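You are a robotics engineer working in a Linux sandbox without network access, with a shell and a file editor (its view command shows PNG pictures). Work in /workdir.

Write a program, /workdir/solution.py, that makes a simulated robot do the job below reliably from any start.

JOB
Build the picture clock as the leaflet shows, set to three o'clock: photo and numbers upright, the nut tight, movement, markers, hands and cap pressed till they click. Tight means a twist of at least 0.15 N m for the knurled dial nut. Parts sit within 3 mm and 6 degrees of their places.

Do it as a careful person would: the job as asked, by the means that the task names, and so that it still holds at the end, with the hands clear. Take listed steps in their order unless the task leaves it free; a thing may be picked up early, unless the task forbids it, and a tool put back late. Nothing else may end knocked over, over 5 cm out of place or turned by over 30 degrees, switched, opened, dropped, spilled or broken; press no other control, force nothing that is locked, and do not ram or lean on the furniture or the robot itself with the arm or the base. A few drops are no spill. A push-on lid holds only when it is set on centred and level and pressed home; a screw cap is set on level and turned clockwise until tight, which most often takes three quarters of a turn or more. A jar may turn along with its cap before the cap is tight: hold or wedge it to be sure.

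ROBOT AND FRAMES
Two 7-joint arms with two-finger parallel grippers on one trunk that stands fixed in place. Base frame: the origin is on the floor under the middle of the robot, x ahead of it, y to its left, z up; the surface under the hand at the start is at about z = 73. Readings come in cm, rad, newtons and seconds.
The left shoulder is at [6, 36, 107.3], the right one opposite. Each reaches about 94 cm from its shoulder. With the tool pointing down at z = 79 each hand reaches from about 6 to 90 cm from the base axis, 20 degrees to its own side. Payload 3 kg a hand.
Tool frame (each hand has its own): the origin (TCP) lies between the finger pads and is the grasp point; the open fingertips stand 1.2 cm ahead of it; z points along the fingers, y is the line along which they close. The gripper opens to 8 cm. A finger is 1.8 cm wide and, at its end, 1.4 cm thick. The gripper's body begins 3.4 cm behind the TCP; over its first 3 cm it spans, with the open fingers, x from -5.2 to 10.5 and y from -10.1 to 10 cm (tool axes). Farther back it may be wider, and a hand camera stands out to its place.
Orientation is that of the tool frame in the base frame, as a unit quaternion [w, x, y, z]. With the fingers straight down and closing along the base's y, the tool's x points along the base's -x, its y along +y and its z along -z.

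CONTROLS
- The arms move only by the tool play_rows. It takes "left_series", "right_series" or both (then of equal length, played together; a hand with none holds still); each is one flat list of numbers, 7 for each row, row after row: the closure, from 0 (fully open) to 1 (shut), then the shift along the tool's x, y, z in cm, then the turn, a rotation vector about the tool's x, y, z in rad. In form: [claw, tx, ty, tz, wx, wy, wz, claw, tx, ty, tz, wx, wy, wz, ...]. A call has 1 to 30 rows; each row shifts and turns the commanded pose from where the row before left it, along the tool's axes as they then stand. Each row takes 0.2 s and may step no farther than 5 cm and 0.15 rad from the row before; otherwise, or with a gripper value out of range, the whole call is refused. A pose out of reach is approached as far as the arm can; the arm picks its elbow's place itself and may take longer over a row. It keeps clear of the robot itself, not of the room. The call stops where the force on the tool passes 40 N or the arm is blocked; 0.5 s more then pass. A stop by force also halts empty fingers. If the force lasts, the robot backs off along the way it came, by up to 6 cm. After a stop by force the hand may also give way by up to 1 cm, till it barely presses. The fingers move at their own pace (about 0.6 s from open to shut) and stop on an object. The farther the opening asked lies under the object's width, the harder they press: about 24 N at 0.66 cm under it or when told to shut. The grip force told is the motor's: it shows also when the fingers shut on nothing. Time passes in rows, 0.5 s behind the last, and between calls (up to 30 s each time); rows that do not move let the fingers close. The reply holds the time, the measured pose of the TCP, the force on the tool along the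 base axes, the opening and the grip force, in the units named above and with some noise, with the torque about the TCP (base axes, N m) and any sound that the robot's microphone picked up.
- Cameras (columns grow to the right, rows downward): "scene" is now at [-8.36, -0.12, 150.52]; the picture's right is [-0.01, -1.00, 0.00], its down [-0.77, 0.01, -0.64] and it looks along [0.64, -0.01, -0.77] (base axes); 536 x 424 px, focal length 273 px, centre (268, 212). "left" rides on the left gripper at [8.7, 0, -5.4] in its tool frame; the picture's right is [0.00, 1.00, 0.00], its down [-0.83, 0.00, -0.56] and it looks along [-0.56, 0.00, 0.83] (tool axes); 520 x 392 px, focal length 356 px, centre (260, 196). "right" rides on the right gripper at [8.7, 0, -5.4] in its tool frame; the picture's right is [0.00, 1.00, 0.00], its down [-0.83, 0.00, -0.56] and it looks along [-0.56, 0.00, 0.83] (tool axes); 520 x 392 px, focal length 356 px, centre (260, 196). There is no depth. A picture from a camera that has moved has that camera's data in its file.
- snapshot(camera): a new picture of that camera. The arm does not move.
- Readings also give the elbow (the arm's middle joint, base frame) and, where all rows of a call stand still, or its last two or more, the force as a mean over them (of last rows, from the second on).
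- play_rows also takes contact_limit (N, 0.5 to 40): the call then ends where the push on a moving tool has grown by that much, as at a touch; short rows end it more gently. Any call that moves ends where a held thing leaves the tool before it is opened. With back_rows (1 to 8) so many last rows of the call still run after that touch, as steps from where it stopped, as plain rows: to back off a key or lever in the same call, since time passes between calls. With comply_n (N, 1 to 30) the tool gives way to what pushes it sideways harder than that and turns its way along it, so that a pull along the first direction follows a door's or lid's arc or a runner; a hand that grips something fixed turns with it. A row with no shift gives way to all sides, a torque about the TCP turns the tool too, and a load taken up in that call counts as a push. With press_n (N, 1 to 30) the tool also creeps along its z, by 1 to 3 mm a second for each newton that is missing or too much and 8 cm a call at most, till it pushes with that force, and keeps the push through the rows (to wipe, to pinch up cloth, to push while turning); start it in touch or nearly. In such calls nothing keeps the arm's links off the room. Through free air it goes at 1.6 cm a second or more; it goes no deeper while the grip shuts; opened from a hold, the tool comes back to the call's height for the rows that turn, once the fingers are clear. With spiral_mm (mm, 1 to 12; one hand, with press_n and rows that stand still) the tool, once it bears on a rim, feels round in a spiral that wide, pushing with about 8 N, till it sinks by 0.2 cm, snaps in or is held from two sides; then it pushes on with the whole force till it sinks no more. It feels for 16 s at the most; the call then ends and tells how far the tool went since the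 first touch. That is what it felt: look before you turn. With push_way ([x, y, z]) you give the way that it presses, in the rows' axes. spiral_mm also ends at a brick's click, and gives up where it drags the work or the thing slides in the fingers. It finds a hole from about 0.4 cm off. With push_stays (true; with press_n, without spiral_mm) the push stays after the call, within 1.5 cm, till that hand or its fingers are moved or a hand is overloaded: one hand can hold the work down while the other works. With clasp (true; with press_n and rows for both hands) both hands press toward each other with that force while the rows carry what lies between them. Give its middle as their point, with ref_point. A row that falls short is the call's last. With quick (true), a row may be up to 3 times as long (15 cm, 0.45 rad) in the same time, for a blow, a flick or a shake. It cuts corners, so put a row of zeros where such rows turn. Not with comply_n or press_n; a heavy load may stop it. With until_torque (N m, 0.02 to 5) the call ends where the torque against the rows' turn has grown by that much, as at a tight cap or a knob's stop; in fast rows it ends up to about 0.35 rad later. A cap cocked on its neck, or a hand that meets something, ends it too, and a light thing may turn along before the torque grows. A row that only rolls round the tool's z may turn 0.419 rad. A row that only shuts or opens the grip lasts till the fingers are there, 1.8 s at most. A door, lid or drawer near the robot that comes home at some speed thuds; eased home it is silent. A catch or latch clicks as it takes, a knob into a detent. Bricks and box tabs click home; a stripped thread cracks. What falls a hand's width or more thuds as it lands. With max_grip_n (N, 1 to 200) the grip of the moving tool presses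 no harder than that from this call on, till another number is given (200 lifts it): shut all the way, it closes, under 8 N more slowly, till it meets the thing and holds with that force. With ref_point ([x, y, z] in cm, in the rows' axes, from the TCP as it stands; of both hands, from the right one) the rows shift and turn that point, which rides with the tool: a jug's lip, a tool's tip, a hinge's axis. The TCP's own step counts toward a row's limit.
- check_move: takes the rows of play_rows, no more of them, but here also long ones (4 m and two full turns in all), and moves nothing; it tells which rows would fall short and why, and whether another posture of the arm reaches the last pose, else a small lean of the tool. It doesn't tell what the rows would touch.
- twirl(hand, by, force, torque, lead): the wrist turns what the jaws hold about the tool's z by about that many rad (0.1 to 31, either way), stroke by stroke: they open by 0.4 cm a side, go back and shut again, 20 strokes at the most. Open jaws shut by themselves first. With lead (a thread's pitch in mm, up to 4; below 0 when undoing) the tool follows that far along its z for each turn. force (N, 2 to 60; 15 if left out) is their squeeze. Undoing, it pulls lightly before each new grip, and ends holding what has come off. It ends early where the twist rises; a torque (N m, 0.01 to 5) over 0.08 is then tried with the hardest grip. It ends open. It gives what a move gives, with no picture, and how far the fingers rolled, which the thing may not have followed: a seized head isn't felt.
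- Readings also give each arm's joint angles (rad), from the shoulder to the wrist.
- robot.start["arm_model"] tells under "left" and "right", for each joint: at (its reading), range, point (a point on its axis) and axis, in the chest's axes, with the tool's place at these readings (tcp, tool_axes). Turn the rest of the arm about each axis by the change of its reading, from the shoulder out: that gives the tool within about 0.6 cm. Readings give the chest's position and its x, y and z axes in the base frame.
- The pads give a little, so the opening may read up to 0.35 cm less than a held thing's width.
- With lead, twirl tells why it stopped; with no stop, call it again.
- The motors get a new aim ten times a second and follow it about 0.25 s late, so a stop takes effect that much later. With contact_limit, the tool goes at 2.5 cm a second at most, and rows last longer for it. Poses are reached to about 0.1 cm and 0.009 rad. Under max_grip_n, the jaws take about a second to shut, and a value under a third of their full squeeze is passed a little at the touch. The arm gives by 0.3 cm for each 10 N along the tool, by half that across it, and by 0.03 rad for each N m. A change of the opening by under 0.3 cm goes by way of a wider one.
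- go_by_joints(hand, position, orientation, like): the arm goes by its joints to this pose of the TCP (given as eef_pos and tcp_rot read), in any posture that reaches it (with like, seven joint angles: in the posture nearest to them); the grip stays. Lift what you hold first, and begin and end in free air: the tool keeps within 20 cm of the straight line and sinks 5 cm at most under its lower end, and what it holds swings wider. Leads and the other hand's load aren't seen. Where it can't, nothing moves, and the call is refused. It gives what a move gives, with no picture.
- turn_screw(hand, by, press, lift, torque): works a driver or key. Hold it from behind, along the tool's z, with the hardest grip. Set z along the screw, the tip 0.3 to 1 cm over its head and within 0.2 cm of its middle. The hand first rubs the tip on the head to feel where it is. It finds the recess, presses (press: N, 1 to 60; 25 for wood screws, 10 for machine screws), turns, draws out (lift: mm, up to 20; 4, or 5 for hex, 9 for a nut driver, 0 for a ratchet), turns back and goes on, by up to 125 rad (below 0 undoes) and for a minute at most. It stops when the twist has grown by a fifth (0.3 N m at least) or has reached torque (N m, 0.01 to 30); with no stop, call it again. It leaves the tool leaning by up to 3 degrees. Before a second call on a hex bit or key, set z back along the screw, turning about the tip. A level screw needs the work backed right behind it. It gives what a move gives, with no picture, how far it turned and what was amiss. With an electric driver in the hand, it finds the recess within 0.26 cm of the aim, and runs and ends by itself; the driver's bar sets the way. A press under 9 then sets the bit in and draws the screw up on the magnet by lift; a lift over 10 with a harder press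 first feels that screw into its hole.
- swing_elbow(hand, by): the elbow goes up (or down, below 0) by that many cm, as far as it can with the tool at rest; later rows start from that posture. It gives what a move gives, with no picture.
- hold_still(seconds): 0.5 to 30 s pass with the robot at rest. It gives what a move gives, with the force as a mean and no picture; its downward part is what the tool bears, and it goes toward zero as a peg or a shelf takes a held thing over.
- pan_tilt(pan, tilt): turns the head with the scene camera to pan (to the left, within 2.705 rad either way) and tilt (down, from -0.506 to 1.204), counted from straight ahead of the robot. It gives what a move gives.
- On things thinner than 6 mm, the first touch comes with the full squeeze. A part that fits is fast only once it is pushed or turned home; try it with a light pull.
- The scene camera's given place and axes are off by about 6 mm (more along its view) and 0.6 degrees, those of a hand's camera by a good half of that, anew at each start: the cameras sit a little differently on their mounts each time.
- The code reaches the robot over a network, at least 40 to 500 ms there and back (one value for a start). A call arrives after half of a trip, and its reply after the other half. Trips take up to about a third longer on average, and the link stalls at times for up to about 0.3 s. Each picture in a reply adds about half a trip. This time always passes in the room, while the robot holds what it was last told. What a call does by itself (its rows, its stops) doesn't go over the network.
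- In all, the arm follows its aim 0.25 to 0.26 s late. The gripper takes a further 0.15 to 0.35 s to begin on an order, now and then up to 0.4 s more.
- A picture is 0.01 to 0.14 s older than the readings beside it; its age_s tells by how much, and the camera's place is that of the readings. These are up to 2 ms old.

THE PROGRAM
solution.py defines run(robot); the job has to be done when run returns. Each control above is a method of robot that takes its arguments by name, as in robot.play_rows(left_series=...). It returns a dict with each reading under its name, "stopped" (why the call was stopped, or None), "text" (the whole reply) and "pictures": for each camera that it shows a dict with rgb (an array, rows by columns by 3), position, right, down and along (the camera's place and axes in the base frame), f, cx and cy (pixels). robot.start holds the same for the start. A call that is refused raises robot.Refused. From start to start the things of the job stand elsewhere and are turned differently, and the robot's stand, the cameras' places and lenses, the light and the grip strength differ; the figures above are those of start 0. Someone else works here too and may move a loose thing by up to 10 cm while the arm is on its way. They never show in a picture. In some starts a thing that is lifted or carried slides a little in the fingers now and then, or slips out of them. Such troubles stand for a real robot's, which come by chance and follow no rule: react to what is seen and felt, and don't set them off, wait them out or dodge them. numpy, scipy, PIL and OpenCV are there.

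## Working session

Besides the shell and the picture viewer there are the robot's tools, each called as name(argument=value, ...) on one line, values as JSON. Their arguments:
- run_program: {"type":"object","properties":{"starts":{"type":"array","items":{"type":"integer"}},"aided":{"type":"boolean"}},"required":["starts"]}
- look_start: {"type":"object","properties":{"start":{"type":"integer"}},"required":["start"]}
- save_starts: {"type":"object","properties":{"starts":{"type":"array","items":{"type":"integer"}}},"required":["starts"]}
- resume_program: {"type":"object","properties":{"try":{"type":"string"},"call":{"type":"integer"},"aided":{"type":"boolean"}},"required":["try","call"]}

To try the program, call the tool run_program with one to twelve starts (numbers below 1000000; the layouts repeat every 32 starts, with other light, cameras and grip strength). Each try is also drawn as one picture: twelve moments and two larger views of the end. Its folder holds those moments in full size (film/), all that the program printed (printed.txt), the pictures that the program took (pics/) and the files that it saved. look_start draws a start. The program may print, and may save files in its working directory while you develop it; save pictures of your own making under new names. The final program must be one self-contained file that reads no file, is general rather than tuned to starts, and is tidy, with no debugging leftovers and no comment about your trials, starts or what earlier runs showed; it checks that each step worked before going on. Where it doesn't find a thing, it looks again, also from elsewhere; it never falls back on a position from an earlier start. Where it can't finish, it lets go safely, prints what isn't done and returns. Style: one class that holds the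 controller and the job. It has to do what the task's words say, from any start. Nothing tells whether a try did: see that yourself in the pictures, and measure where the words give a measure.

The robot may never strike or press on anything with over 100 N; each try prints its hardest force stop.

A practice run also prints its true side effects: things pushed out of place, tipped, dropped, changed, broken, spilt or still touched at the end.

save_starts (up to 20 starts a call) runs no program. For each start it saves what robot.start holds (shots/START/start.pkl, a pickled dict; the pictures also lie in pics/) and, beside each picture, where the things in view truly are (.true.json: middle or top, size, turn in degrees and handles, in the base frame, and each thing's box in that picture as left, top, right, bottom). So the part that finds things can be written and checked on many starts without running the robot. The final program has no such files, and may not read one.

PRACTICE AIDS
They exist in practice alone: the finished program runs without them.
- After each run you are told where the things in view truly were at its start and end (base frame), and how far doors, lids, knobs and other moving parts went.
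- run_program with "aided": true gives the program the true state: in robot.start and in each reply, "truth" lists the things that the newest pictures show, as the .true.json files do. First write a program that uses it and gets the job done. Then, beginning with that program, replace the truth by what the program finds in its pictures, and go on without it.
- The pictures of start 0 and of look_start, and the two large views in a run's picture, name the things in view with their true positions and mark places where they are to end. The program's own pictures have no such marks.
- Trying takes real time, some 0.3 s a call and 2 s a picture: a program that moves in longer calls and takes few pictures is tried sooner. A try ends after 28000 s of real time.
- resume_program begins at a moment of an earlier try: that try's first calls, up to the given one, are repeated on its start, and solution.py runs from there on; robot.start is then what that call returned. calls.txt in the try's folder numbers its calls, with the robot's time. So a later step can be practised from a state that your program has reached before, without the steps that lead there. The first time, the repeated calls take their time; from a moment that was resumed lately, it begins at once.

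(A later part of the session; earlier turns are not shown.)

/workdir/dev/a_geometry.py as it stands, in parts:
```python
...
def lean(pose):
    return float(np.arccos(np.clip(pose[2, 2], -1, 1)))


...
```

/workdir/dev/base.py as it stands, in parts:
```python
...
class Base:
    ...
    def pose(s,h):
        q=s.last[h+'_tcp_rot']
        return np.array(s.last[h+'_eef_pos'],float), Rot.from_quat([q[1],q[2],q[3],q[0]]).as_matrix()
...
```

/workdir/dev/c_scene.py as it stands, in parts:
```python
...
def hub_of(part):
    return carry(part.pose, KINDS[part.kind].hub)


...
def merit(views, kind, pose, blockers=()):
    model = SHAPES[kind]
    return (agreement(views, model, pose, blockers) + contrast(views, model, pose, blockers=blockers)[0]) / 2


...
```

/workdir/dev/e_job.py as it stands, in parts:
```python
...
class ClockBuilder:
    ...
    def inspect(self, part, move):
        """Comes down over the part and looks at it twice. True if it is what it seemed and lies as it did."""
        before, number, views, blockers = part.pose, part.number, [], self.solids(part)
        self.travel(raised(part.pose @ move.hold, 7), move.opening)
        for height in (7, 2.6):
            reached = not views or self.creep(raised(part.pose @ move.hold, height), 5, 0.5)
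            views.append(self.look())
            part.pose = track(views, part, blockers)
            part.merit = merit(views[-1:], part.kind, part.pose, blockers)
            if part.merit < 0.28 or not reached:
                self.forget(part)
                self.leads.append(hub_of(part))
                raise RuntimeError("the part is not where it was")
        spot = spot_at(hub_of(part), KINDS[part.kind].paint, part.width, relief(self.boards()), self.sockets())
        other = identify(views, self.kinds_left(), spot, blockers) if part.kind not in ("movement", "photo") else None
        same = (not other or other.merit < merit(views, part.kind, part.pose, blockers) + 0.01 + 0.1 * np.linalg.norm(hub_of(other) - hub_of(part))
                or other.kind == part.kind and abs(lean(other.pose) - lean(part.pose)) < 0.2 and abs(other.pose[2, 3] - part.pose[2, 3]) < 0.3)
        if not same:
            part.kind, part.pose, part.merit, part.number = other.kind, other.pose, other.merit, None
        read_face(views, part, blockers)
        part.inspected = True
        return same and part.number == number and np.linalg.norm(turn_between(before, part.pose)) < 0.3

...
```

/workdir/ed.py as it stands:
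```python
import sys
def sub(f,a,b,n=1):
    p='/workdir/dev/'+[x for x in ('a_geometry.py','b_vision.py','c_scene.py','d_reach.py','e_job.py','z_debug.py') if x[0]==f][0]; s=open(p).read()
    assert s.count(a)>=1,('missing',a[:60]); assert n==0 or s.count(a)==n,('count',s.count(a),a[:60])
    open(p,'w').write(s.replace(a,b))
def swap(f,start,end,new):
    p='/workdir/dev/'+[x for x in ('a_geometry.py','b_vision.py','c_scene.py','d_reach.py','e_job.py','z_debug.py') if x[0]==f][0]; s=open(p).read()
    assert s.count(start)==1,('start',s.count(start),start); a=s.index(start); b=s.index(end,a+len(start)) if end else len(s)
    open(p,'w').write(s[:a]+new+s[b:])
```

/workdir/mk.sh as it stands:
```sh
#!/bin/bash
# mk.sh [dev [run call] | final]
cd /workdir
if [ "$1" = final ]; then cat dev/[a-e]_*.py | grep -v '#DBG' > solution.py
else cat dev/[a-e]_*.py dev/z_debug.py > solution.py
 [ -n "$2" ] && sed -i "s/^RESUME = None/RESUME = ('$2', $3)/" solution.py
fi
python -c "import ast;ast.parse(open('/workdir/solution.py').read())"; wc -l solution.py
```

```bash
cd /workdir; cat dev/d_reach.py
```

```text
# ---------------------------------------------------------------- room for the hand and reach of the arm

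SIDES = {"left": 1, "right": -1}
PARKED = {hand: tool_pose((40, 37 * side, 108), 0) for hand, side in SIDES.items()}
READY = {hand: tool_pose((62, 16 * side, 102), -0.3 * side) for hand, side in SIDES.items()}


def lattice(xs, ys, zs, spacing):
    """Points on the sides and on the leading face of a box in the tool's frame."""
    points = np.array(list(product(*(np.linspace(*ends, 2 + int(np.ptp(ends) / spacing)) for ends in (xs, ys, zs)))))
    return points[(points == points.max(0)).any(1) | (points == points.min(0))[:, :2].any(1)]


FINGER = np.vstack([lattice((-0.9, 0.9), (0, 1.4), (-0.7, 1.2), 0.65),
                    [(x, y, z) for x in (-1.1, 0, 1.1) for y, z in ((2.1, -1.6), (2.8, -2.6))]])
BODY = np.vstack([lattice((-2.1, 2.1), (-10.2, 10.2), (-4.6, -3.4), 1.3), lattice((-2.2, 2.2), (-10.2, 10.2), (-13, -6), 2.3),
                  lattice((-5.2, -2), (-1.6, 1.6), (-8.5, -4.5), 1.3), lattice((3, 10.5), (-1.5, 1.5), (-8.3, -5.3), 1.4),
                  *[np.c_[ring(4.6, count=14), np.full(14, z)] for z in (-11, -14, -17, -20, -23, -27)]])
WRIST = np.vstack([np.c_[ring(7 * np.cos(a), count=14), np.full(14, -7 * np.sin(a))] for a in (0, 0.6, 1.1, 1.4)])


def widened(heights):
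    """The heights as the fingers and the hand's body must respect them, each with four growing margins."""
    def grown(margins):
        return np.dstack([cv2.dilate(heights, disc(beside)) + TABLE + over for beside, over in margins])

    return Bag(fingers=grown(((0.2, 0.08), (0.2, 0.08), (0.4, 0.08), (0.8, 0.08))),
               body=grown(((0.4, 0.2), (0.8, 0.35), (1.4, 0.5), (2.6, 0.8))))


def posture(hand, tools):
    """For each tool pose: the wrist's place, the arm's spare reach, the yaw, and the last joint's turn off its middle."""
    shoulder, along = np.array([6, 36 * SIDES[hand], 107.3]), tools[:, :3, 2]
    flange = tools[:, :3, 3] - 20.7 * along
    outward = unit((flange - shoulder) * (1, 1, 0))
    wrist = flange - 8.8 * unit(outward - along * (outward * along).sum(1, keepdims=True))
    middle = np.arctan2(outward[:, 1], outward[:, 0]) - SIDES[hand] * np.pi / 4
    twist = wrap(np.arctan2(-tools[:, 0, 1], tools[:, 1, 1]) - middle)
    return Bag(wrist=wrist, slack=71.9 - np.linalg.norm(wrist - shoulder, axis=1), yaw=middle + twist, twist=np.abs(twist))


def intrusion(heights, tools, points, origins=None):
    """For each tool pose and margin, how far the points lie under the heights."""
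    world = (points @ tools[:, :3, :3].transpose(0, 2, 1) if origins is None else points) \
        + (tools[:, :3, 3] if origins is None else origins)[:, None]
    return (heights[map_cells(world)] - np.float32(world[..., 2:])).max(1)


def finger_points(opening):
    return np.vstack([(FINGER + (0, opening / 2, 0)) * (1, side, 1) for side in (1, -1)])


def effort(hand, tools, opening, room, lenient=False):
    """How awkward each tool pose is for the hand: 0 with room and reach to spare, infinite where it can't be."""
    tools = np.reshape(tools, (-1, 4, 4))
    arm, across = posture(hand, tools), -SIDES[hand] * tools[:, 1, 3]
    cost = ramp(-arm.slack, -4, -0.7) + 0.6 * ramp(arm.twist, 1.2, 2.55) + ramp(across, 6, 24)
    cost += 4 * ramp(-arm.slack, -0.7, 0.3) + 2 * ramp(arm.twist, 2.55, 2.8)
    cost[(arm.slack < 0.7 - 0.7 * lenient) | (arm.slack > 45) | (arm.twist > 2.55 + 0.25 * lenient) | (across > 24 + lenient)] = np.inf
    possible = np.flatnonzero(np.isfinite(cost))
    for chunk in (possible[k:k + 300] for k in range(0, len(possible), 300)):
        for depth in (intrusion(room.fingers, tools[chunk], finger_points(opening)),
                      np.maximum(intrusion(room.body, tools[chunk], BODY),
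                                 intrusion(room.body, tools[chunk], WRIST, arm.wrist[chunk]))):
            cost[chunk] += np.array([np.inf, 3 if lenient else np.inf, 1.2, 0.35, 0])[(depth <= 0).sum(1)]
    return cost


def path(hand, start, end, step=4.0, turn=0.14):
    """Tool poses from start (left out) to end, turning the way that the last joint allows."""
    ends = np.array([start, end])
    first, last = (np.r_[tool[:3, 3], yaw, turn_between(np.eye(4), inverse(tool_pose((0, 0, 0), yaw)) @ tool)]
                   for tool, yaw in zip(ends, posture(hand, ends).yaw))
    way = last - first
    count = int(max(np.linalg.norm(way[:3]) / step, (abs(way[3]) + np.linalg.norm(way[4:])) / turn)) + 1
    return [tool_pose(x[:3], x[3]) @ rigid(turn=x[4:]) for x in np.linspace(first, last, count + 1)[1:]]


def sweep(hand, start, goals, step=4.0, turn=0.14):
    poses = [start]
    for goal in goals:
        poses += path(hand, poses[-1], goal, step, turn)
    return poses


def raised(tool, by):
    return shifted(tool, by * UP)


def route(hand, start, end, load, room):
    """Waypoints from start to end: up as far as the fingers and their load need, across and down."""
    def drawn_in(tool, by, height):
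        inward = np.r_[(42, 8 * SIDES[hand]) - tool[:2, 3], 0]
        return shifted(tool, inward * min(1, by / (np.linalg.norm(inward) + 1e-6)) + max(0, height - tool[2, 3]) * UP)

    def waypoints(first, last, height):
        return [drawn_in(start, 0, height), drawn_in(start, first, height), drawn_in(end, last, height), drawn_in(end, 0, height)]

    options = []
    for first, last in ((0, 0), (10, 0), (0, 10), (10, 10), (22, 22)):
        tools = np.array(sweep(hand, start, waypoints(first, last, 0), 1.5))
        arm = posture(hand, tools)
        depth = np.max([intrusion(room.body, tools, load), intrusion(room.body, tools, BODY),
                        intrusion(room.body, tools, WRIST, arm.wrist)], 0)[:, 1:] + 1.0
        for margin, risk in enumerate((8, 3, 0)):
            height = np.max((tools[:, 2, 3] + depth[:, margin])[depth[:, margin] > 0], initial=TABLE)
            cost = risk + max(0, height - 82) + 0.3 * (first + last) + 20 * max(0, 0.5 - arm.slack.min())
            options.append((cost, first, last, height))
    _, first, last, height = min(options)
    if height > 112:
        raise RuntimeError("there is no clear way for the hand")
    return waypoints(first, last, height) + [end]


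# ---------------------------------------------------------------- the leaflet's steps and how to hold the parts

def handling(width, band, low, entry, force):
    """How to hold and fit a part: its width between the fingers, the heights on it that they may pinch, the
    least height of the fingertips over its foot, how high over its seat it can first touch, and the push."""
    return Bag(width=width, band=band, low=low, entry=entry, force=force)


HANDLING = {
    "movement": handling(1.2, (2.2, 3.8), 2.0, 3.1, 20), "photo": handling(3.36, (0.45, 1.4), 0.57, 4.5, 10),
    "nut": handling(2.6, (0, 0.76), 0.2, 3.1, 5), "tile": handling(2.6, (0.8, 1.7), 1.08, 0.8, 12),
    "stud": handling(1.6, (0.8, 1.6), 1.08, 0.8, 12), "hour": handling(1.8, (0, 0.8), 0.2, 2.2, 12),
    "minute": handling(1.8, (0, 0.8), 0.2, 1.3, 12), "cap": handling(1.62, (0, 0.8), 0.18, 0.5, 12),
    "candle": handling(2.2, (6.0, 7.8), 5.8, 0, 0),
}
BLADES = {"hour": (1, 0, 0), "minute": (0, 1, 0)}
UPRIGHTING = [(0, 0), (0.15, 1.5), (0.95, 4), (QUARTER, 5), (1.75, 5.5), (1.85, 6.5), (1.95, 8)]  # (tilt when put down, cost)


def leaflet_steps(case):
    def step(name, kind, seat, number=None):
        return Bag(name=name, kind=kind, seat=rigid(seat), number=number, surveys=0, done=False)

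    holes = sorted(STUD_HOLES, key=lambda hole: carry(case, (*hole, 0))[1])
    return [step("movement", "movement", (0, 0, 0.5)), step("photo", "photo", (0, 0, 2.3), 0), step("nut", "nut", (0, 0, 3.7)),
            *[step(f"tile {number}", "tile", (*hole, CASE_TOP - PIN), number) for number, hole in TILE_HOLES.items()],
            *[step(f"stud {k + 1}", "stud", (*hole, CASE_TOP - PIN)) for k, hole in enumerate(holes)],
            step("hour hand", "hour", (0, 0, 4.6)), step("minute hand", "minute", (0, 0, 5.5)), step("cap", "cap", (0, 0, 6.3))]


def upright(part):
    return lean(part.pose) < 0.2


def lowest(points, pose):
    return carry(pose, points)[:, 2].min()


def grasps(part, manner):
    """Ways to pinch the part, as a list of groups of (tool pose, cost); those of a group differ only by a shift.

    A rough pinch comes from any side, so that the part may turn as the fingers close. One that is
    set aside has the part by one finger, which sweeps it along the table toward the other.
    """
    how, axis = HANDLING[part.kind], part.pose[:3, 2]
    line = carry(part.pose, np.outer(np.linspace(*how.band, 17), UP))
    limit = part.pose[2, 3] + how.low if upright(part) and not manner.aside else lowest(SHAPES[part.kind].corners, part.pose) + 0.15
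    pitches = (0, -0.2, 0.2, -0.35, 0.35, -0.5, 0.5, 0.6, -0.65, -0.8) if upright(part) or manner.aside else np.arange(-0.88, 0.6, 0.08)
    if abs(axis[2]) < 0.95 and not manner.rough:
        yaws = np.arctan2(axis[1], axis[0]) + turns(2)
    else:
        yaws = heading(part.pose) + turns(4 if part.kind == "tile" and not manner.rough else 48 if manner.lenient else 24)
    groups = []
    for yaw, pitch in product(yaws, pitches):
        tool, cost, over = tool_pose(line[8], yaw, pitch), (2.5 if upright(part) or manner.rough else 0.5) * abs(pitch), 0
        if manner.rough:
            across = carry(inverse(tool) @ part.pose, SHAPES[part.kind].corners)[:, 1]
            spare = manner.opening - np.ptp(across)
            if spare < 0.3:
                continue
            tool = tool @ rigid((0, (across.min() + across.max() + manner.aside * (spare - 0.5)) / 2, 0))
            cost += abs(np.sin(2 * (yaw - heading(part.pose))))
        if part.kind in BLADES:
            toward_camera = tool_pose((0, 0, 0), yaw)[:3, 0] @ part.pose[:3, :3] @ BLADES[part.kind]
            cost += 0.8 * (1 - toward_camera) if abs(toward_camera) > 0.6 else 3
            over = 0.1 * (abs(toward_camera) <= 0.6)
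        tool = raised(tool, max(limit + over - lowest(FINGER, tool), -0.3))
        group = []
        for slide in np.linspace(-1.6, 1.6, 17):
            slid = shifted(tool, slide * np.array([np.cos(yaw), np.sin(yaw), 0]))
            x, _, z = ((line - slid[:3, 3]) @ slid[:3, :3]).T
            pinched = (np.abs(x) < 0.75) & (z < 1.2)
            length = pinched.mean() * np.ptp(how.band)
            if length > 0.28:
                group.append((slid, cost + 4 * max(0, 0.55 - length) + 0.8 * abs(x[pinched].mean())))
        if group:
            groups.append(sorted(group, key=lambda grasp: grasp[1])[:6])
    return groups


def pickups(part, hand, room, manner, failures=()):
    """The grasps that the hand can reach, as (the tool's pose in the part's frame, cost); the best first.

    A grasp like one that has failed costs more, and one like two of them is left out.
    """
    def distrust(tool):
        alike = sum(gap(old, tool) < 2 and np.linalg.norm(turn_between(old, tool)) < 0.5 for old in failures)
        return (0, 3, np.inf)[min(alike, 2)]

    groups = grasps(part, manner)
    costs = iter(effort(hand, [tool for group in groups for tool, _ in group], manner.opening, room, manner.lenient))
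    best = [min(((tool, cost + next(costs)) for tool, cost in group), key=lambda grasp: grasp[1]) for group in groups]
    holds = [(inverse(part.pose) @ tool, cost + distrust(tool)) for tool, cost in best]
    return sorted((hold for hold in holds if hold[1] < np.inf), key=lambda hold: hold[1])


def manners(part):
    """Ways to go about picking the part up, from the safest to the last resort."""
    def manner(opening, lenient=True, rough=False, aside=0):
        return Bag(opening=opening, lenient=lenient, rough=rough, aside=aside)

    width = HANDLING[part.kind].width
    ways = [manner(width + 1.2, False), manner(width + 0.5, False), manner(width + 0.35)]
    if part.kind == "tile" or part.kind in ROUND and not upright(part):
        ways += [manner(width + more, rough=True) for more in (1.4, 1.0, 0.6)]
    if part.kind not in ("movement", "photo", "candle"):
        ways += [manner(opening, lenient, True, aside) for lenient in (False, True) for opening in (4.5, 6, 8) for aside in (1, -1)]
    return ways


def access(part, heights, failures):
    """The cost of the safest way to pinch the part among these heights; infinite if there is none."""
    room = widened(heights)
    for rank, manner in enumerate(manner for manner in manners(part) if not manner.aside):
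        costs = [cost for hand in SIDES for _, cost in pickups(part, hand, room, manner, failures)]
        if costs:
            return 2 * rank + min(costs)
    return np.inf


def layings(part, hold, spots, yaw, rough):
    """Poses to put the held part down in, as (pose, cost): upright, or else nearer to it, or at least in the open."""
    now, axis = lean(part.pose), (part.pose @ hold)[:3, 1]
    tilts = [(now, 0 if upright(part) else 12 + 12 * part.layings)]
    if not rough:
        tilts = [(0, 0)] if upright(part) else tilts + [(tilt, cost) for tilt, cost in UPRIGHTING if tilt < now - 0.3]
    toward_upright = np.sign(np.cross(part.pose[:3, 2], UP) @ axis) if now < 3 else 0
    for (tilt, cost), way in product(tilts, (1, -1)):
        turned = rigid(turn=way * (now - tilt) * axis) @ part.pose
        if (way == (toward_upright or 1) or now >= 3) and (turned @ hold)[2, 2] < -0.55:
            turned = raised(turned, TABLE - min(lowest(SHAPES[part.kind].corners, turned), lowest(FINGER, turned @ hold) - 0.12))
            fall = lowest(SHAPES[part.kind].corners, turned) - TABLE
            for turn in turns(12):
                pose = yawed((0, 0, 0), turn) @ turned
                astray = 0 if part.kind in ROUND else 0.2 * abs(wrap(heading(pose) - yaw))
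                for place, crowding in spots:
                    yield shifted(pose, np.r_[place - pose[:2, 3], 0]), cost + crowding + astray + (10 if tilt < 0.2 else 1) * fall


def cheapest_moves(hand, options, release, room):
    """Of the options (hold, end pose of the part, cost), those whose end the hand can reach, with their whole cost."""
    costs = effort(hand, [end @ hold for hold, end, _ in options], release, room) + [cost for _, _, cost in options]
    return [Bag(hand=hand, hold=options[k][0], end=options[k][1], cost=costs[k]) for k in np.argsort(costs)[:12] if costs[k] < np.inf]


def open_spots(heights, count=3):
    """Places on the table where both hands have the most room to put a part down, as (place, cost)."""
    cost = (ramp(-distance_to(heights > 0), -8, -2.5) * 3 + ramp(-distance_to(heights > 3), -13, -5)
            + np.linalg.norm((PLACES - (44, 0)) / (14, 22), axis=-1) ** 2 + 9 * (PLACES[..., 0] < 36))
    spots = []
    for _ in range(count):
        cell = np.unravel_index(cost.argmin(), CELLS)
        spots.append((map_place(cell), 0.5 * cost[cell]))
        cost[away_from(map_place(cell)) < 7] = np.inf
    return spots


def viewing_pose(point, yaw, pitch, distance):
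    """The tool pose whose camera looks at the point from that far."""
    camera = tool_pose((0, 0, 0), yaw, pitch) @ MOUNT
    return tool_pose(point - distance * camera[:3, 2] - camera[:3, 3], yaw, pitch)
```

```bash
cd /workdir; cat dev/z_debug.py; cat lg.sh; cat dev/dl.py
```

```text
# ================= development wrapper =================
import pickle, time, os, traceback, copy
cv2.setNumThreads(1)
np.set_printoptions(precision=2, suppress=True, linewidth=200, legacy='1.25')
LOG = open('log.txt', 'w'); CTX = open('ctx.pkl', 'wb'); T0 = time.time(); TRUTH = open('truth.pkl', 'wb')
class Proxy:
    def __init__(s, robot): s.r = robot; s.start = robot.start; s.Refused = robot.Refused; s.n = 0; s.t = 0; s.truth = None; s.last = robot.start
    def __getattr__(s, name):
        def call(**k):
            try: rep = getattr(s.r, name)(**k)
            except s.Refused as e: log('  REFUSED', name, str(e)[:200]); raise
            s.n += 1; s.t = rep.get('t', s.t); s.truth = rep.get('truth') or s.truth
            if rep.get('truth'): pickle.dump((s.n, rep['truth']), TRUTH); TRUTH.flush()
            opts = {a: b for a, b in k.items() if 'series' not in a and a not in ('push_way', 'hand', 'position', 'orientation', 'like')}
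            if name == 'check_move':
                if 'every row' not in rep['text']: log('  check_move', rep['text'][:200])
            elif name != 'snapshot':
                h = B.hand or 'right'; heard = re.findall(r'heard[^\n]*', rep['text'])
                if opts or rep['stopped'] or heard or VERBOSE:
                    log('   ', name, opts, 'pos', rep[h + '_eef_pos'], 'F', rep[h + '_contact_force'], 'w', rep[h + '_width'], (rep['stopped'] or '')[:110], *heard)
                if name == 'twirl': log('     ', [l for l in rep['text'].split('\n') if 'roll' in l][:1])
            return rep
        return call
VERBOSE = False
def log(*a): print(f'{R.n:4d} {R.t:6.0f}', *a, file=LOG, flush=True)
def pp(p): return f'[{p[0,3]:.2f} {p[1,3]:.2f} {p[2,3]:.2f} h{np.degrees(heading(p)):.1f} l{np.degrees(lean(p)):.1f}]'
def tp(p): return f'[{p[0,3]:.2f} {p[1,3]:.2f} {p[2,3]:.2f} y{np.degrees(np.arctan2(-p[0,1],p[1,1])):.0f} p{np.degrees(np.arcsin(p[2,0])):.0f}]'
def dp(a, b): return f'd{b[:3,3]-a[:3,3]} r{np.degrees(turn_between(a,b))}'
def pt(p): return f'{p.kind}{"" if p.number is None else p.number}{pp(p.pose)} m{p.merit:.2f}'
def true_near(at):
    ts = [t for t in R.truth or [] if 'case' not in t['name'] and 'rack' not in t['name']]
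    if not ts: return ''
    t = min(ts, key=lambda t: np.linalg.norm(np.array(t['centre']) - at)); return f"TRUE {t['name']} {t['centre']} y{t.get('yaw')} t{t.get('tilt')}"
def state(s): return {k: v for k, v in vars(s).items() if k not in ('robot', 'reading', 'walls', 'obstacles', 'stage', 'offsets')}
class Debug(ClockBuilder):
    stage = ''
    def look(s):
        v = super().look(); d = inverse(s.tool()) @ v.tool
        if np.abs(d[:3, 3]).max() > 0.07: log('  TOOLDIFF', d[:3, 3])
        pickle.dump(dict(n=R.n, stage=s.stage, hand=v.hand, width=v.width, told=v.told, f=v.f, state=state(s)), CTX); CTX.flush(); return v
    def survey(s):
        s.stage = 'survey'; log('SURVEY'); t = time.process_time(); super().survey()
        log('  case', pp(s.case), 'rack', pp(s.rack), 'cpu', round(time.process_time() - t))
        for p in s.loose: log('   ', pt(p))
        pickle.dump((np.float16(s.walls), np.float16(s.obstacles)), open(f'maps{R.n}.pkl', 'wb'))
    def search(s, place):
        s.stage = 'search'; old = list(s.loose); log('  search', place); super().search(place)
        log('    new', [pt(p) for p in s.loose if not any(p is o for o in old)], 'gone', [pt(o) for o in old if not any(p is o for p in s.loose)])
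    def attempt(s, step):
        log('STEP', step.name, f'real {time.time()-T0:.0f} cpu {time.process_time():.0f}'); pickle.dump(state(s), open(f'st/{R.n}.pkl', 'wb'))
        return super().attempt(step)
    def choose(s, step):
        p, m, r = super().choose(step); log('  choose', pt(p), m.hand, 'ROOM' * r, 'OFF' * abs(m.aside), 'final' if m.final else 'ROUGH' if m.rough else 'aside', f'cost {m.cost:.1f} open {m.opening:.1f}', tp(p.pose @ m.hold), '->', tp(m.end @ m.hold)); return p, m, r
    def inspect(s, part, move):
        s.stage = 'inspect'; a = part.pose; ok = None
        try: ok = super().inspect(part, move); return ok
        finally: log('  inspect', ok, pt(part), dp(a, part.pose), true_near(hub_of(part)))
    def pick(s, part, move):
        s.stage = 'pick'; g = part.pose @ move.hold; super().pick(part, move); log('  picked w', s.width(), 'elbow', s.reading[s.hand + '_elbow'], s.reading[s.hand + '_joint angles'])
    def fit_boards(s, *a):
        r = super().fit_boards(*a); log('  calib', *[f'{h} {dp(np.eye(4), c.fault)}' for h, c in s.cameras.items()], pp(r[0]), pp(r[1])); return r
    def check_hold(s, view):
        a = s.held.pose; r = super().check_hold(view); m = SHAPES[s.held.part.kind]; p = view.tool @ s.held.pose
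        log('  hold', dp(a, s.held.pose), f'agr {agreement([view], m, view.tool @ a):.2f}->{agreement([view], m, p):.2f}', 'mid', carry(p, m.middle), pp(p), true_near(carry(p, m.middle))); return r
    def check_case(s, view, *a):
        b = s.case
        try: return super().check_case(view, *a)
        finally: log('  case', pp(s.case), dp(b, s.case)[:22], f"agr {agreement([view], SHAPES['case face'], s.case, s.built()):.2f}")
    def swing(s, goal):
        a = s.reading[s.hand + '_joint angles']; super().swing(goal)
        if abs(a[2]) > 1.2: log('  swing', s.hand, a, '->', s.reading[s.hand + '_joint angles'])
    def insert(s, *a): s.stage = 'insert'; return super().insert(*a)
    def lay(s, end): s.stage = 'lay'; log('  lay', pp(end)); return super().lay(end)
    def push_home(s, step):
        ok = super().push_home(step); log('  home', ok, pp(inverse(s.case) @ s.tool() @ s.held.pose), 'seat', pp(step.seat)); return ok
    def verify(s, step):
        s.stage = 'verify'; return super().verify(step)
    def free_hand(s): s.stage = 'free'; log('FREE'); return super().free_hand()
_print = print
def print(*a, **k):
    if not k: _print(f'{R.n:4d} {R.t:6.0f} !!', *a, file=LOG, flush=True)
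    if 'Setback' not in str(a[0]): _print(*a, **k)
RESUME = None
def run(robot):
    global R, B
    os.makedirs('st', exist_ok=True); R = Proxy(robot); B = Debug(R)
    try:
        if RESUME:
            d, n = RESUME; d = '/workdir/runs/' + d; R.n = n; vars(B).update(pickle.load(open(f'{d}/st/{n}.pkl', 'rb')))
            f = max((int(f[4:-4]) for f in os.listdir(d) if f.startswith('maps') and int(f[4:-4]) <= n))
            B.walls, B.obstacles = map(np.float32, pickle.load(open(f'{d}/maps{f}.pkl', 'rb')))
            pickle.dump((np.float16(B.walls), np.float16(B.obstacles)), open(f'maps{n}.pkl', 'wb'))
            if 'left_eef_pos' not in B.reading: B.reading = R.hold_still(seconds=0.5)
        B.build()
    except Exception:
        log(traceback.format_exc()); _print(traceback.format_exc()[-600:])
    import resource; log('END', resource.getrusage(0).ru_maxrss >> 10, 'MB', f'real {time.time()-T0:.0f} cpu {time.process_time():.0f}')
L () 
{ 
    grep -v '^ *[0-9]* *[0-9]*     [a-z]*[0-9]*\[' runs/$1/log.txt | sed 's/stopped in row \([0-9]*\) ([a-z]* hand): /row \1 /; s/the force on the tool changed by as much as was asked.*pose[a-z ]*/TOUCH/; s/the force on the tool passed its limit at 40 N.*/FORCE40/' | cut -c1-${2:-200}
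}
S(){ L $1 ${2:-175} | grep -v "contact_limit': [45]} .*w [0-9.]* $" | grep -v 'go_by_joints.*w [0-9.]* $' | sed 's/TRUE [a-z ]*/T /; s/play_rows //; s/contact_limit/cl/; s/it sank and bears again.*heard/SANK/; s/it sank and bears again.*/SANK/; s/ 73.00 / /'; }
import os; os.environ['OMP_NUM_THREADS']='1'; os.environ['OPENBLAS_NUM_THREADS']='1'
import glob,pickle,json,time,sys
for f in sorted(glob.glob('/workdir/dev/[a-e]_*.py')): exec(compile(open(f).read(),f,'exec'))
cv2.setNumThreads(1)
_mv=make_view
def make_view(p,h,w,c):
    if not hasattr(c,'mount'): c.mount=MOUNT
    return _mv(p,h,w,c)
START0=pickle.load(open('/workdir/shots/0/start.pkl','rb'))
log=dp=true_near=pp=tp=pt=lambda *a: ""
np.set_printoptions(precision=3,suppress=True,linewidth=170)
STARTS=[32,33,35,41,42,43,49,54,56,58,59,61]
def survey(s):
    S=pickle.load(open(sorted(glob.glob(f'/workdir/runs/*_start{s}/survey.pkl'))[-1],'rb'))
    cams={h:Bag(fault=np.eye(4),wood=wood_hue([v['pic'] for v in S if v['hand']==h])) for h in ('left','right')}
    V=[make_view(v['pic'],v['hand'],v['read'][v['hand']+'_width'],cams[v['hand']]) for v in S]
    T={}
    for v in S:
        for t in v['truth'] or []: T[(t['name'],tuple(t['centre']))]=t
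    return V,list(T.values()),cams
def old(f,hand,cam,width=8.0): return make_view(pickle.load(open(f,'rb'))['pic'],hand,width,cam)
def show(view,items,k=2,box=None,gamma=.8):
    im=cv2.resize(view.rgb[...,::-1],None,fx=k,fy=k,interpolation=cv2.INTER_CUBIC); im=np.uint8(255*(im/255.)**gamma); mid=None
    for m,p in items:
        e=trace(view,SHAPES[m] if isinstance(m,str) else m,p)
        for u,v in e.pixels: cv2.circle(im,(int(round((u+.5)*k-.5)),int(round((v+.5)*k-.5))),1 if k>2.5 else 0,(0,0,255),-1)
        if mid is None: mid=project(view,carry(p,(SHAPES[m] if isinstance(m,str) else m).middle))*k
    if box: im=cv2.getRectSubPix(im,(box,box),(float(mid[0]),float(mid[1])))
    return im
def sheet(ims,n,name='a'):
    ims=list(ims); ims+=[ims[0]*0]*(-len(ims)%n)
    cv2.imwrite(f'/workdir/v/{name}.png',np.vstack([np.hstack(ims[i:i+n]) for i in range(0,len(ims),n)]))
def heat(a,lo,hi): return cv2.applyColorMap(np.uint8(255*ramp(a,lo,hi))[::-1,::-1],cv2.COLORMAP_JET)
def boards(s):
    V,T,cams=survey(s); f=f'/workdir/v/b{s}.pkl'
    if os.path.exists(f):
        case,rack,faults=pickle.load(open(f,'rb'))
        for h in cams: cams[h].fault=faults[h]
        for v in V: aim_view(v,faults[v.hand])
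    else:
        case=find_board(V,list(TILE_HOLES.values())+STUD_HOLES,CASE_TOP,QUARTER)
        rack=find_board(V,RACK_ROUND_HOLES+RACK_SQUARE_HOLES,RACK_TOP,np.pi)
        case,rack=calibrate(V,[(SHAPES['case face'],case),(SHAPES['rack'],rack)],cams)
        case=upright_case(V,case)
        rack=max((rack,rack@yawed((0,0,0),np.pi)),key=lambda p:agreement(V,SHAPES['rack'],p))
        pickle.dump((case,rack,{h:cams[h].fault for h in cams}),open(f,'wb'))
    return V,T,cams,case,rack

def kind_of(n):
    for k,w in [('movement','movement'),('photo','photo'),('nut','dial nut'),('tile','tile'),('stud','stud'),('hour','hour hand'),('minute','minute'),('cap','center cap')]:
        if w in n: return k
def centre(p): return carry(p.pose,SHAPES[p.kind].middle)
def socks(case,rack): return np.vstack([carry(P,np.c_[H,np.zeros(len(H))])[:,:2] for P,H in [(case,list(TILE_HOLES.values())+STUD_HOLES),(rack,RACK_ROUND_HOLES+RACK_SQUARE_HOLES)]])
def judge(P,T):
    used=set(); good=[]; errs=[]
    for t in T:
        k=kind_of(t['name'])
        if not k: continue
        d=[np.hypot(*(centre(p)[:2]-t['centre'][:2])) for p in P]; i=int(np.argmin(d)); p=P[i]
        if d[i]>(3 if k in('hour','minute','movement') else 1.2): print('   MISS',k,t['centre'],t.get('tilt')); continue
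        used.add(i); per={'tile':90,'photo':90}.get(k,360); dy=0 if k in('stud','nut','cap') or t['tilt']>5 else wrap(np.degrees(heading(p.pose))-t['yaw'],per)
        if p.kind!=k or abs(np.degrees(lean(p.pose))-t['tilt'])>8 or d[i]>.25 or abs(dy)>4: print('   BAD',k,t['centre'],t['tilt'],'->',p.kind,round(np.degrees(lean(p.pose))),round(d[i],2),round(dy),round(p.merit,2),p.views,getattr(p,'rivals',''))
        else: good.append(p.merit); errs.append(d[i])
    print('   extra',[(p.kind,round(np.degrees(lean(p.pose))),*map(round,centre(p)[:2]),round(float(p.merit),2)) for i,p in enumerate(P) if i not in used])
    print('   good',len(good),np.sort(good)[:4].round(2),'err',np.max(errs).round(2))
from PIL import Image
def contexts(run):
    f=open(glob.glob(f'/workdir/runs/{run}*/ctx.pkl')[0],'rb'); out=[]
    while True:
        try: out.append(pickle.load(f))
        except EOFError: return out
def view_of(run,c,off=0):
    d=glob.glob(f'/workdir/runs/{run}*')[0]; fs=sorted(glob.glob(f"{d}/pics/*_{c['hand']}.json"),key=lambda f:int(f.split('/')[-1].split('_')[0]))
    f=min(fs,key=lambda f:100*np.abs(np.array(json.load(open(f))['position'])-c['told'][:3,3]).max()+1e-3*abs(int(f.split('/')[-1].split('_')[0])-c['n']))[:-5]
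    pic=json.load(open(f+'.json')); pic['rgb']=np.array(Image.open(f+'.png').convert('RGB'))
    T=c['told']; assert np.abs(T[:3,3]-pic['position']).max()<.05
    pic.update(position=T[:3,3],right=T[:3,0],down=T[:3,1],along=T[:3,2])
    return make_view(pic,c['hand'],c['width'],c['state']['cameras'][c['hand']])
def builder(c):
    b=ClockBuilder(Bag(start=START0)); vars(b).update(c['state']); return b
def label(im,t): cv2.putText(im,str(t),(3,14),0,.5,(0,255,0),1); return im
def scan_of(run,n=28):
    d=glob.glob(f'/workdir/runs/{run}*')[0]; P=[]
    for f in [f for f in sorted(glob.glob(d+'/pics/*.json'),key=lambda f:int(f.split('/')[-1].split('_')[0])) if '/000_' not in f and 'true' not in f][:n]:
        pic=json.load(open(f)); pic['rgb']=np.array(Image.open(f[:-5]+'.png').convert('RGB')); P.append(('left' if 'left' in f else 'right',pic))
    cams={h:Bag(fault=np.eye(4),wood=wood_hue([p for k,p in P[:28] if k==h])) for h in SIDES}
    return [make_view(p,h,8,cams[h]) for h,p in P],cams
def scanned(run,n=28):
    V,cams=scan_of(run,n); b=ClockBuilder(Bag(start=START0)); b.cameras=cams; f=f'/workdir/v/sc{run}.pkl'
    if os.path.exists(f):
        b.case,b.rack,b.cameras=pickle.load(open(f,'rb')); b.steps=leaflet_steps(b.case)
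        for v in V: aim_view(v,b.cameras[v.hand].fault)
    else:
        b.find_boards(V[:28]); pickle.dump((b.case,b.rack,b.cameras),open(f,'wb'))
        for v in V: aim_view(v,b.cameras[v.hand].fault)
    return V,b

def truth_of(run):
    f=open(glob.glob(f'/workdir/runs/{run}*/truth.pkl')[0],'rb'); T={}
    while True:
        try: n,ts=pickle.load(f)
        except EOFError: return list(T.values())
        for t in ts:
            if not any(k[0]==t['name'] and np.linalg.norm(np.subtract(k[1],t['centre']))<.5 for k in T): T[(t['name'],tuple(t['centre']))]=t
NEW=[40,44,45,46,47,48,50,51,52,53,55,57]
def mapped(s):
    b=ClockBuilder(Bag(start=START0)); b.case,b.rack,b.walls,o,b.loose,C=pickle.load(open(f'/workdir/v/n{s}.pkl','rb'))
    b.obstacles=np.where(distance_to(relief(map(solid_of,C))>0)<1.6,b.walls,o); b.loose+=C; b.candle_homes=[c.pose[:2,3] for c in C]
    b.steps=leaflet_steps(b.case); return b
```

```bash
cd /workdir; cp -r dev dev_bak23; python - <<'E'
from ed import *
sub('e','''        same = (not other or other.merit < merit(views, part.kind, part.pose, blockers) + 0.01 + 0.1 * np.linalg.norm(hub_of(other) - hub_of(part))
                or other.kind == part.kind and abs(lean(other.pose) - lean(part.pose)) < 0.2 and abs(other.pose[2, 3] - part.pose[2, 3]) < 0.3)
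''','''        same = not other or (other.kind == part.kind and abs(lean(other.pose) - lean(part.pose)) < 0.2
                             and abs(other.pose[2, 3] - part.pose[2, 3]) < 0.3)
        if not same:
            margin = 0.01 + 0.1 * np.linalg.norm(hub_of(other) - hub_of(part))
            same = other.merit < merit(views, part.kind, part.pose, blockers) + margin
''')
E
cat dev/q21.py; ./mk.sh dev
```

```text
exec(open('/workdir/dev/dl.py').read())
np.set_printoptions(legacy='1.25')
for s in map(int,sys.argv[1:]):
    b=mapped(s); o=[]; t1=time.time()
    for st in b.steps:
        C=b.candidates(st)
        if not C or C[0].kind!=st.kind: o.append(st.name+':none'); b.fitted.append(st); continue
        txt=st.name[:3]+st.name[-2:].strip()+':'
        for k in range(5):
            for p in b.candidates(st):
                m=next(b.moves(p,st),None) if p.kind==st.kind and p.number in (st.number,None) else None
                if m: break
            if not m: p=C[0]; txt+=f'FAIL{hub_of(p).round(1)}'; break
            g=p.pose@m.hold; e=m.end@m.hold
            pit=lambda t: round(np.degrees(np.arcsin(t[2,0])))
            txt+=f"{m.hand[0]}{m.cost:.0f}"+'L'*m.lenient+'R'*m.rough+f'A{m.opening}'*abs(m.aside)+(f"({pit(g)},{pit(e)})" if pit(g) or pit(e) else '')+('' if m.final else f'>{round(np.degrees(lean(m.end)))}>')
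            if m.final: break
            p.pose=m.end if lean(m.end)<.01 or lean(m.end)>3 else resting(p.kind,0 if lean(m.end)<.3 else QUARTER if lean(m.end)>1.3 else 1.1 if p.kind=='stud' else .85,heading(m.end),m.end[:2,3],TABLE); p.layings+=1
            if upright(p): p.number=st.number
        if '>' in txt or '(' in txt or 'FAIL' in txt or 'L' in txt: o.append(txt)
        b.forget(p); b.fitted.append(st)
    print(s,round(time.time()-t1),*o,flush=True)
1906 solution.py
```

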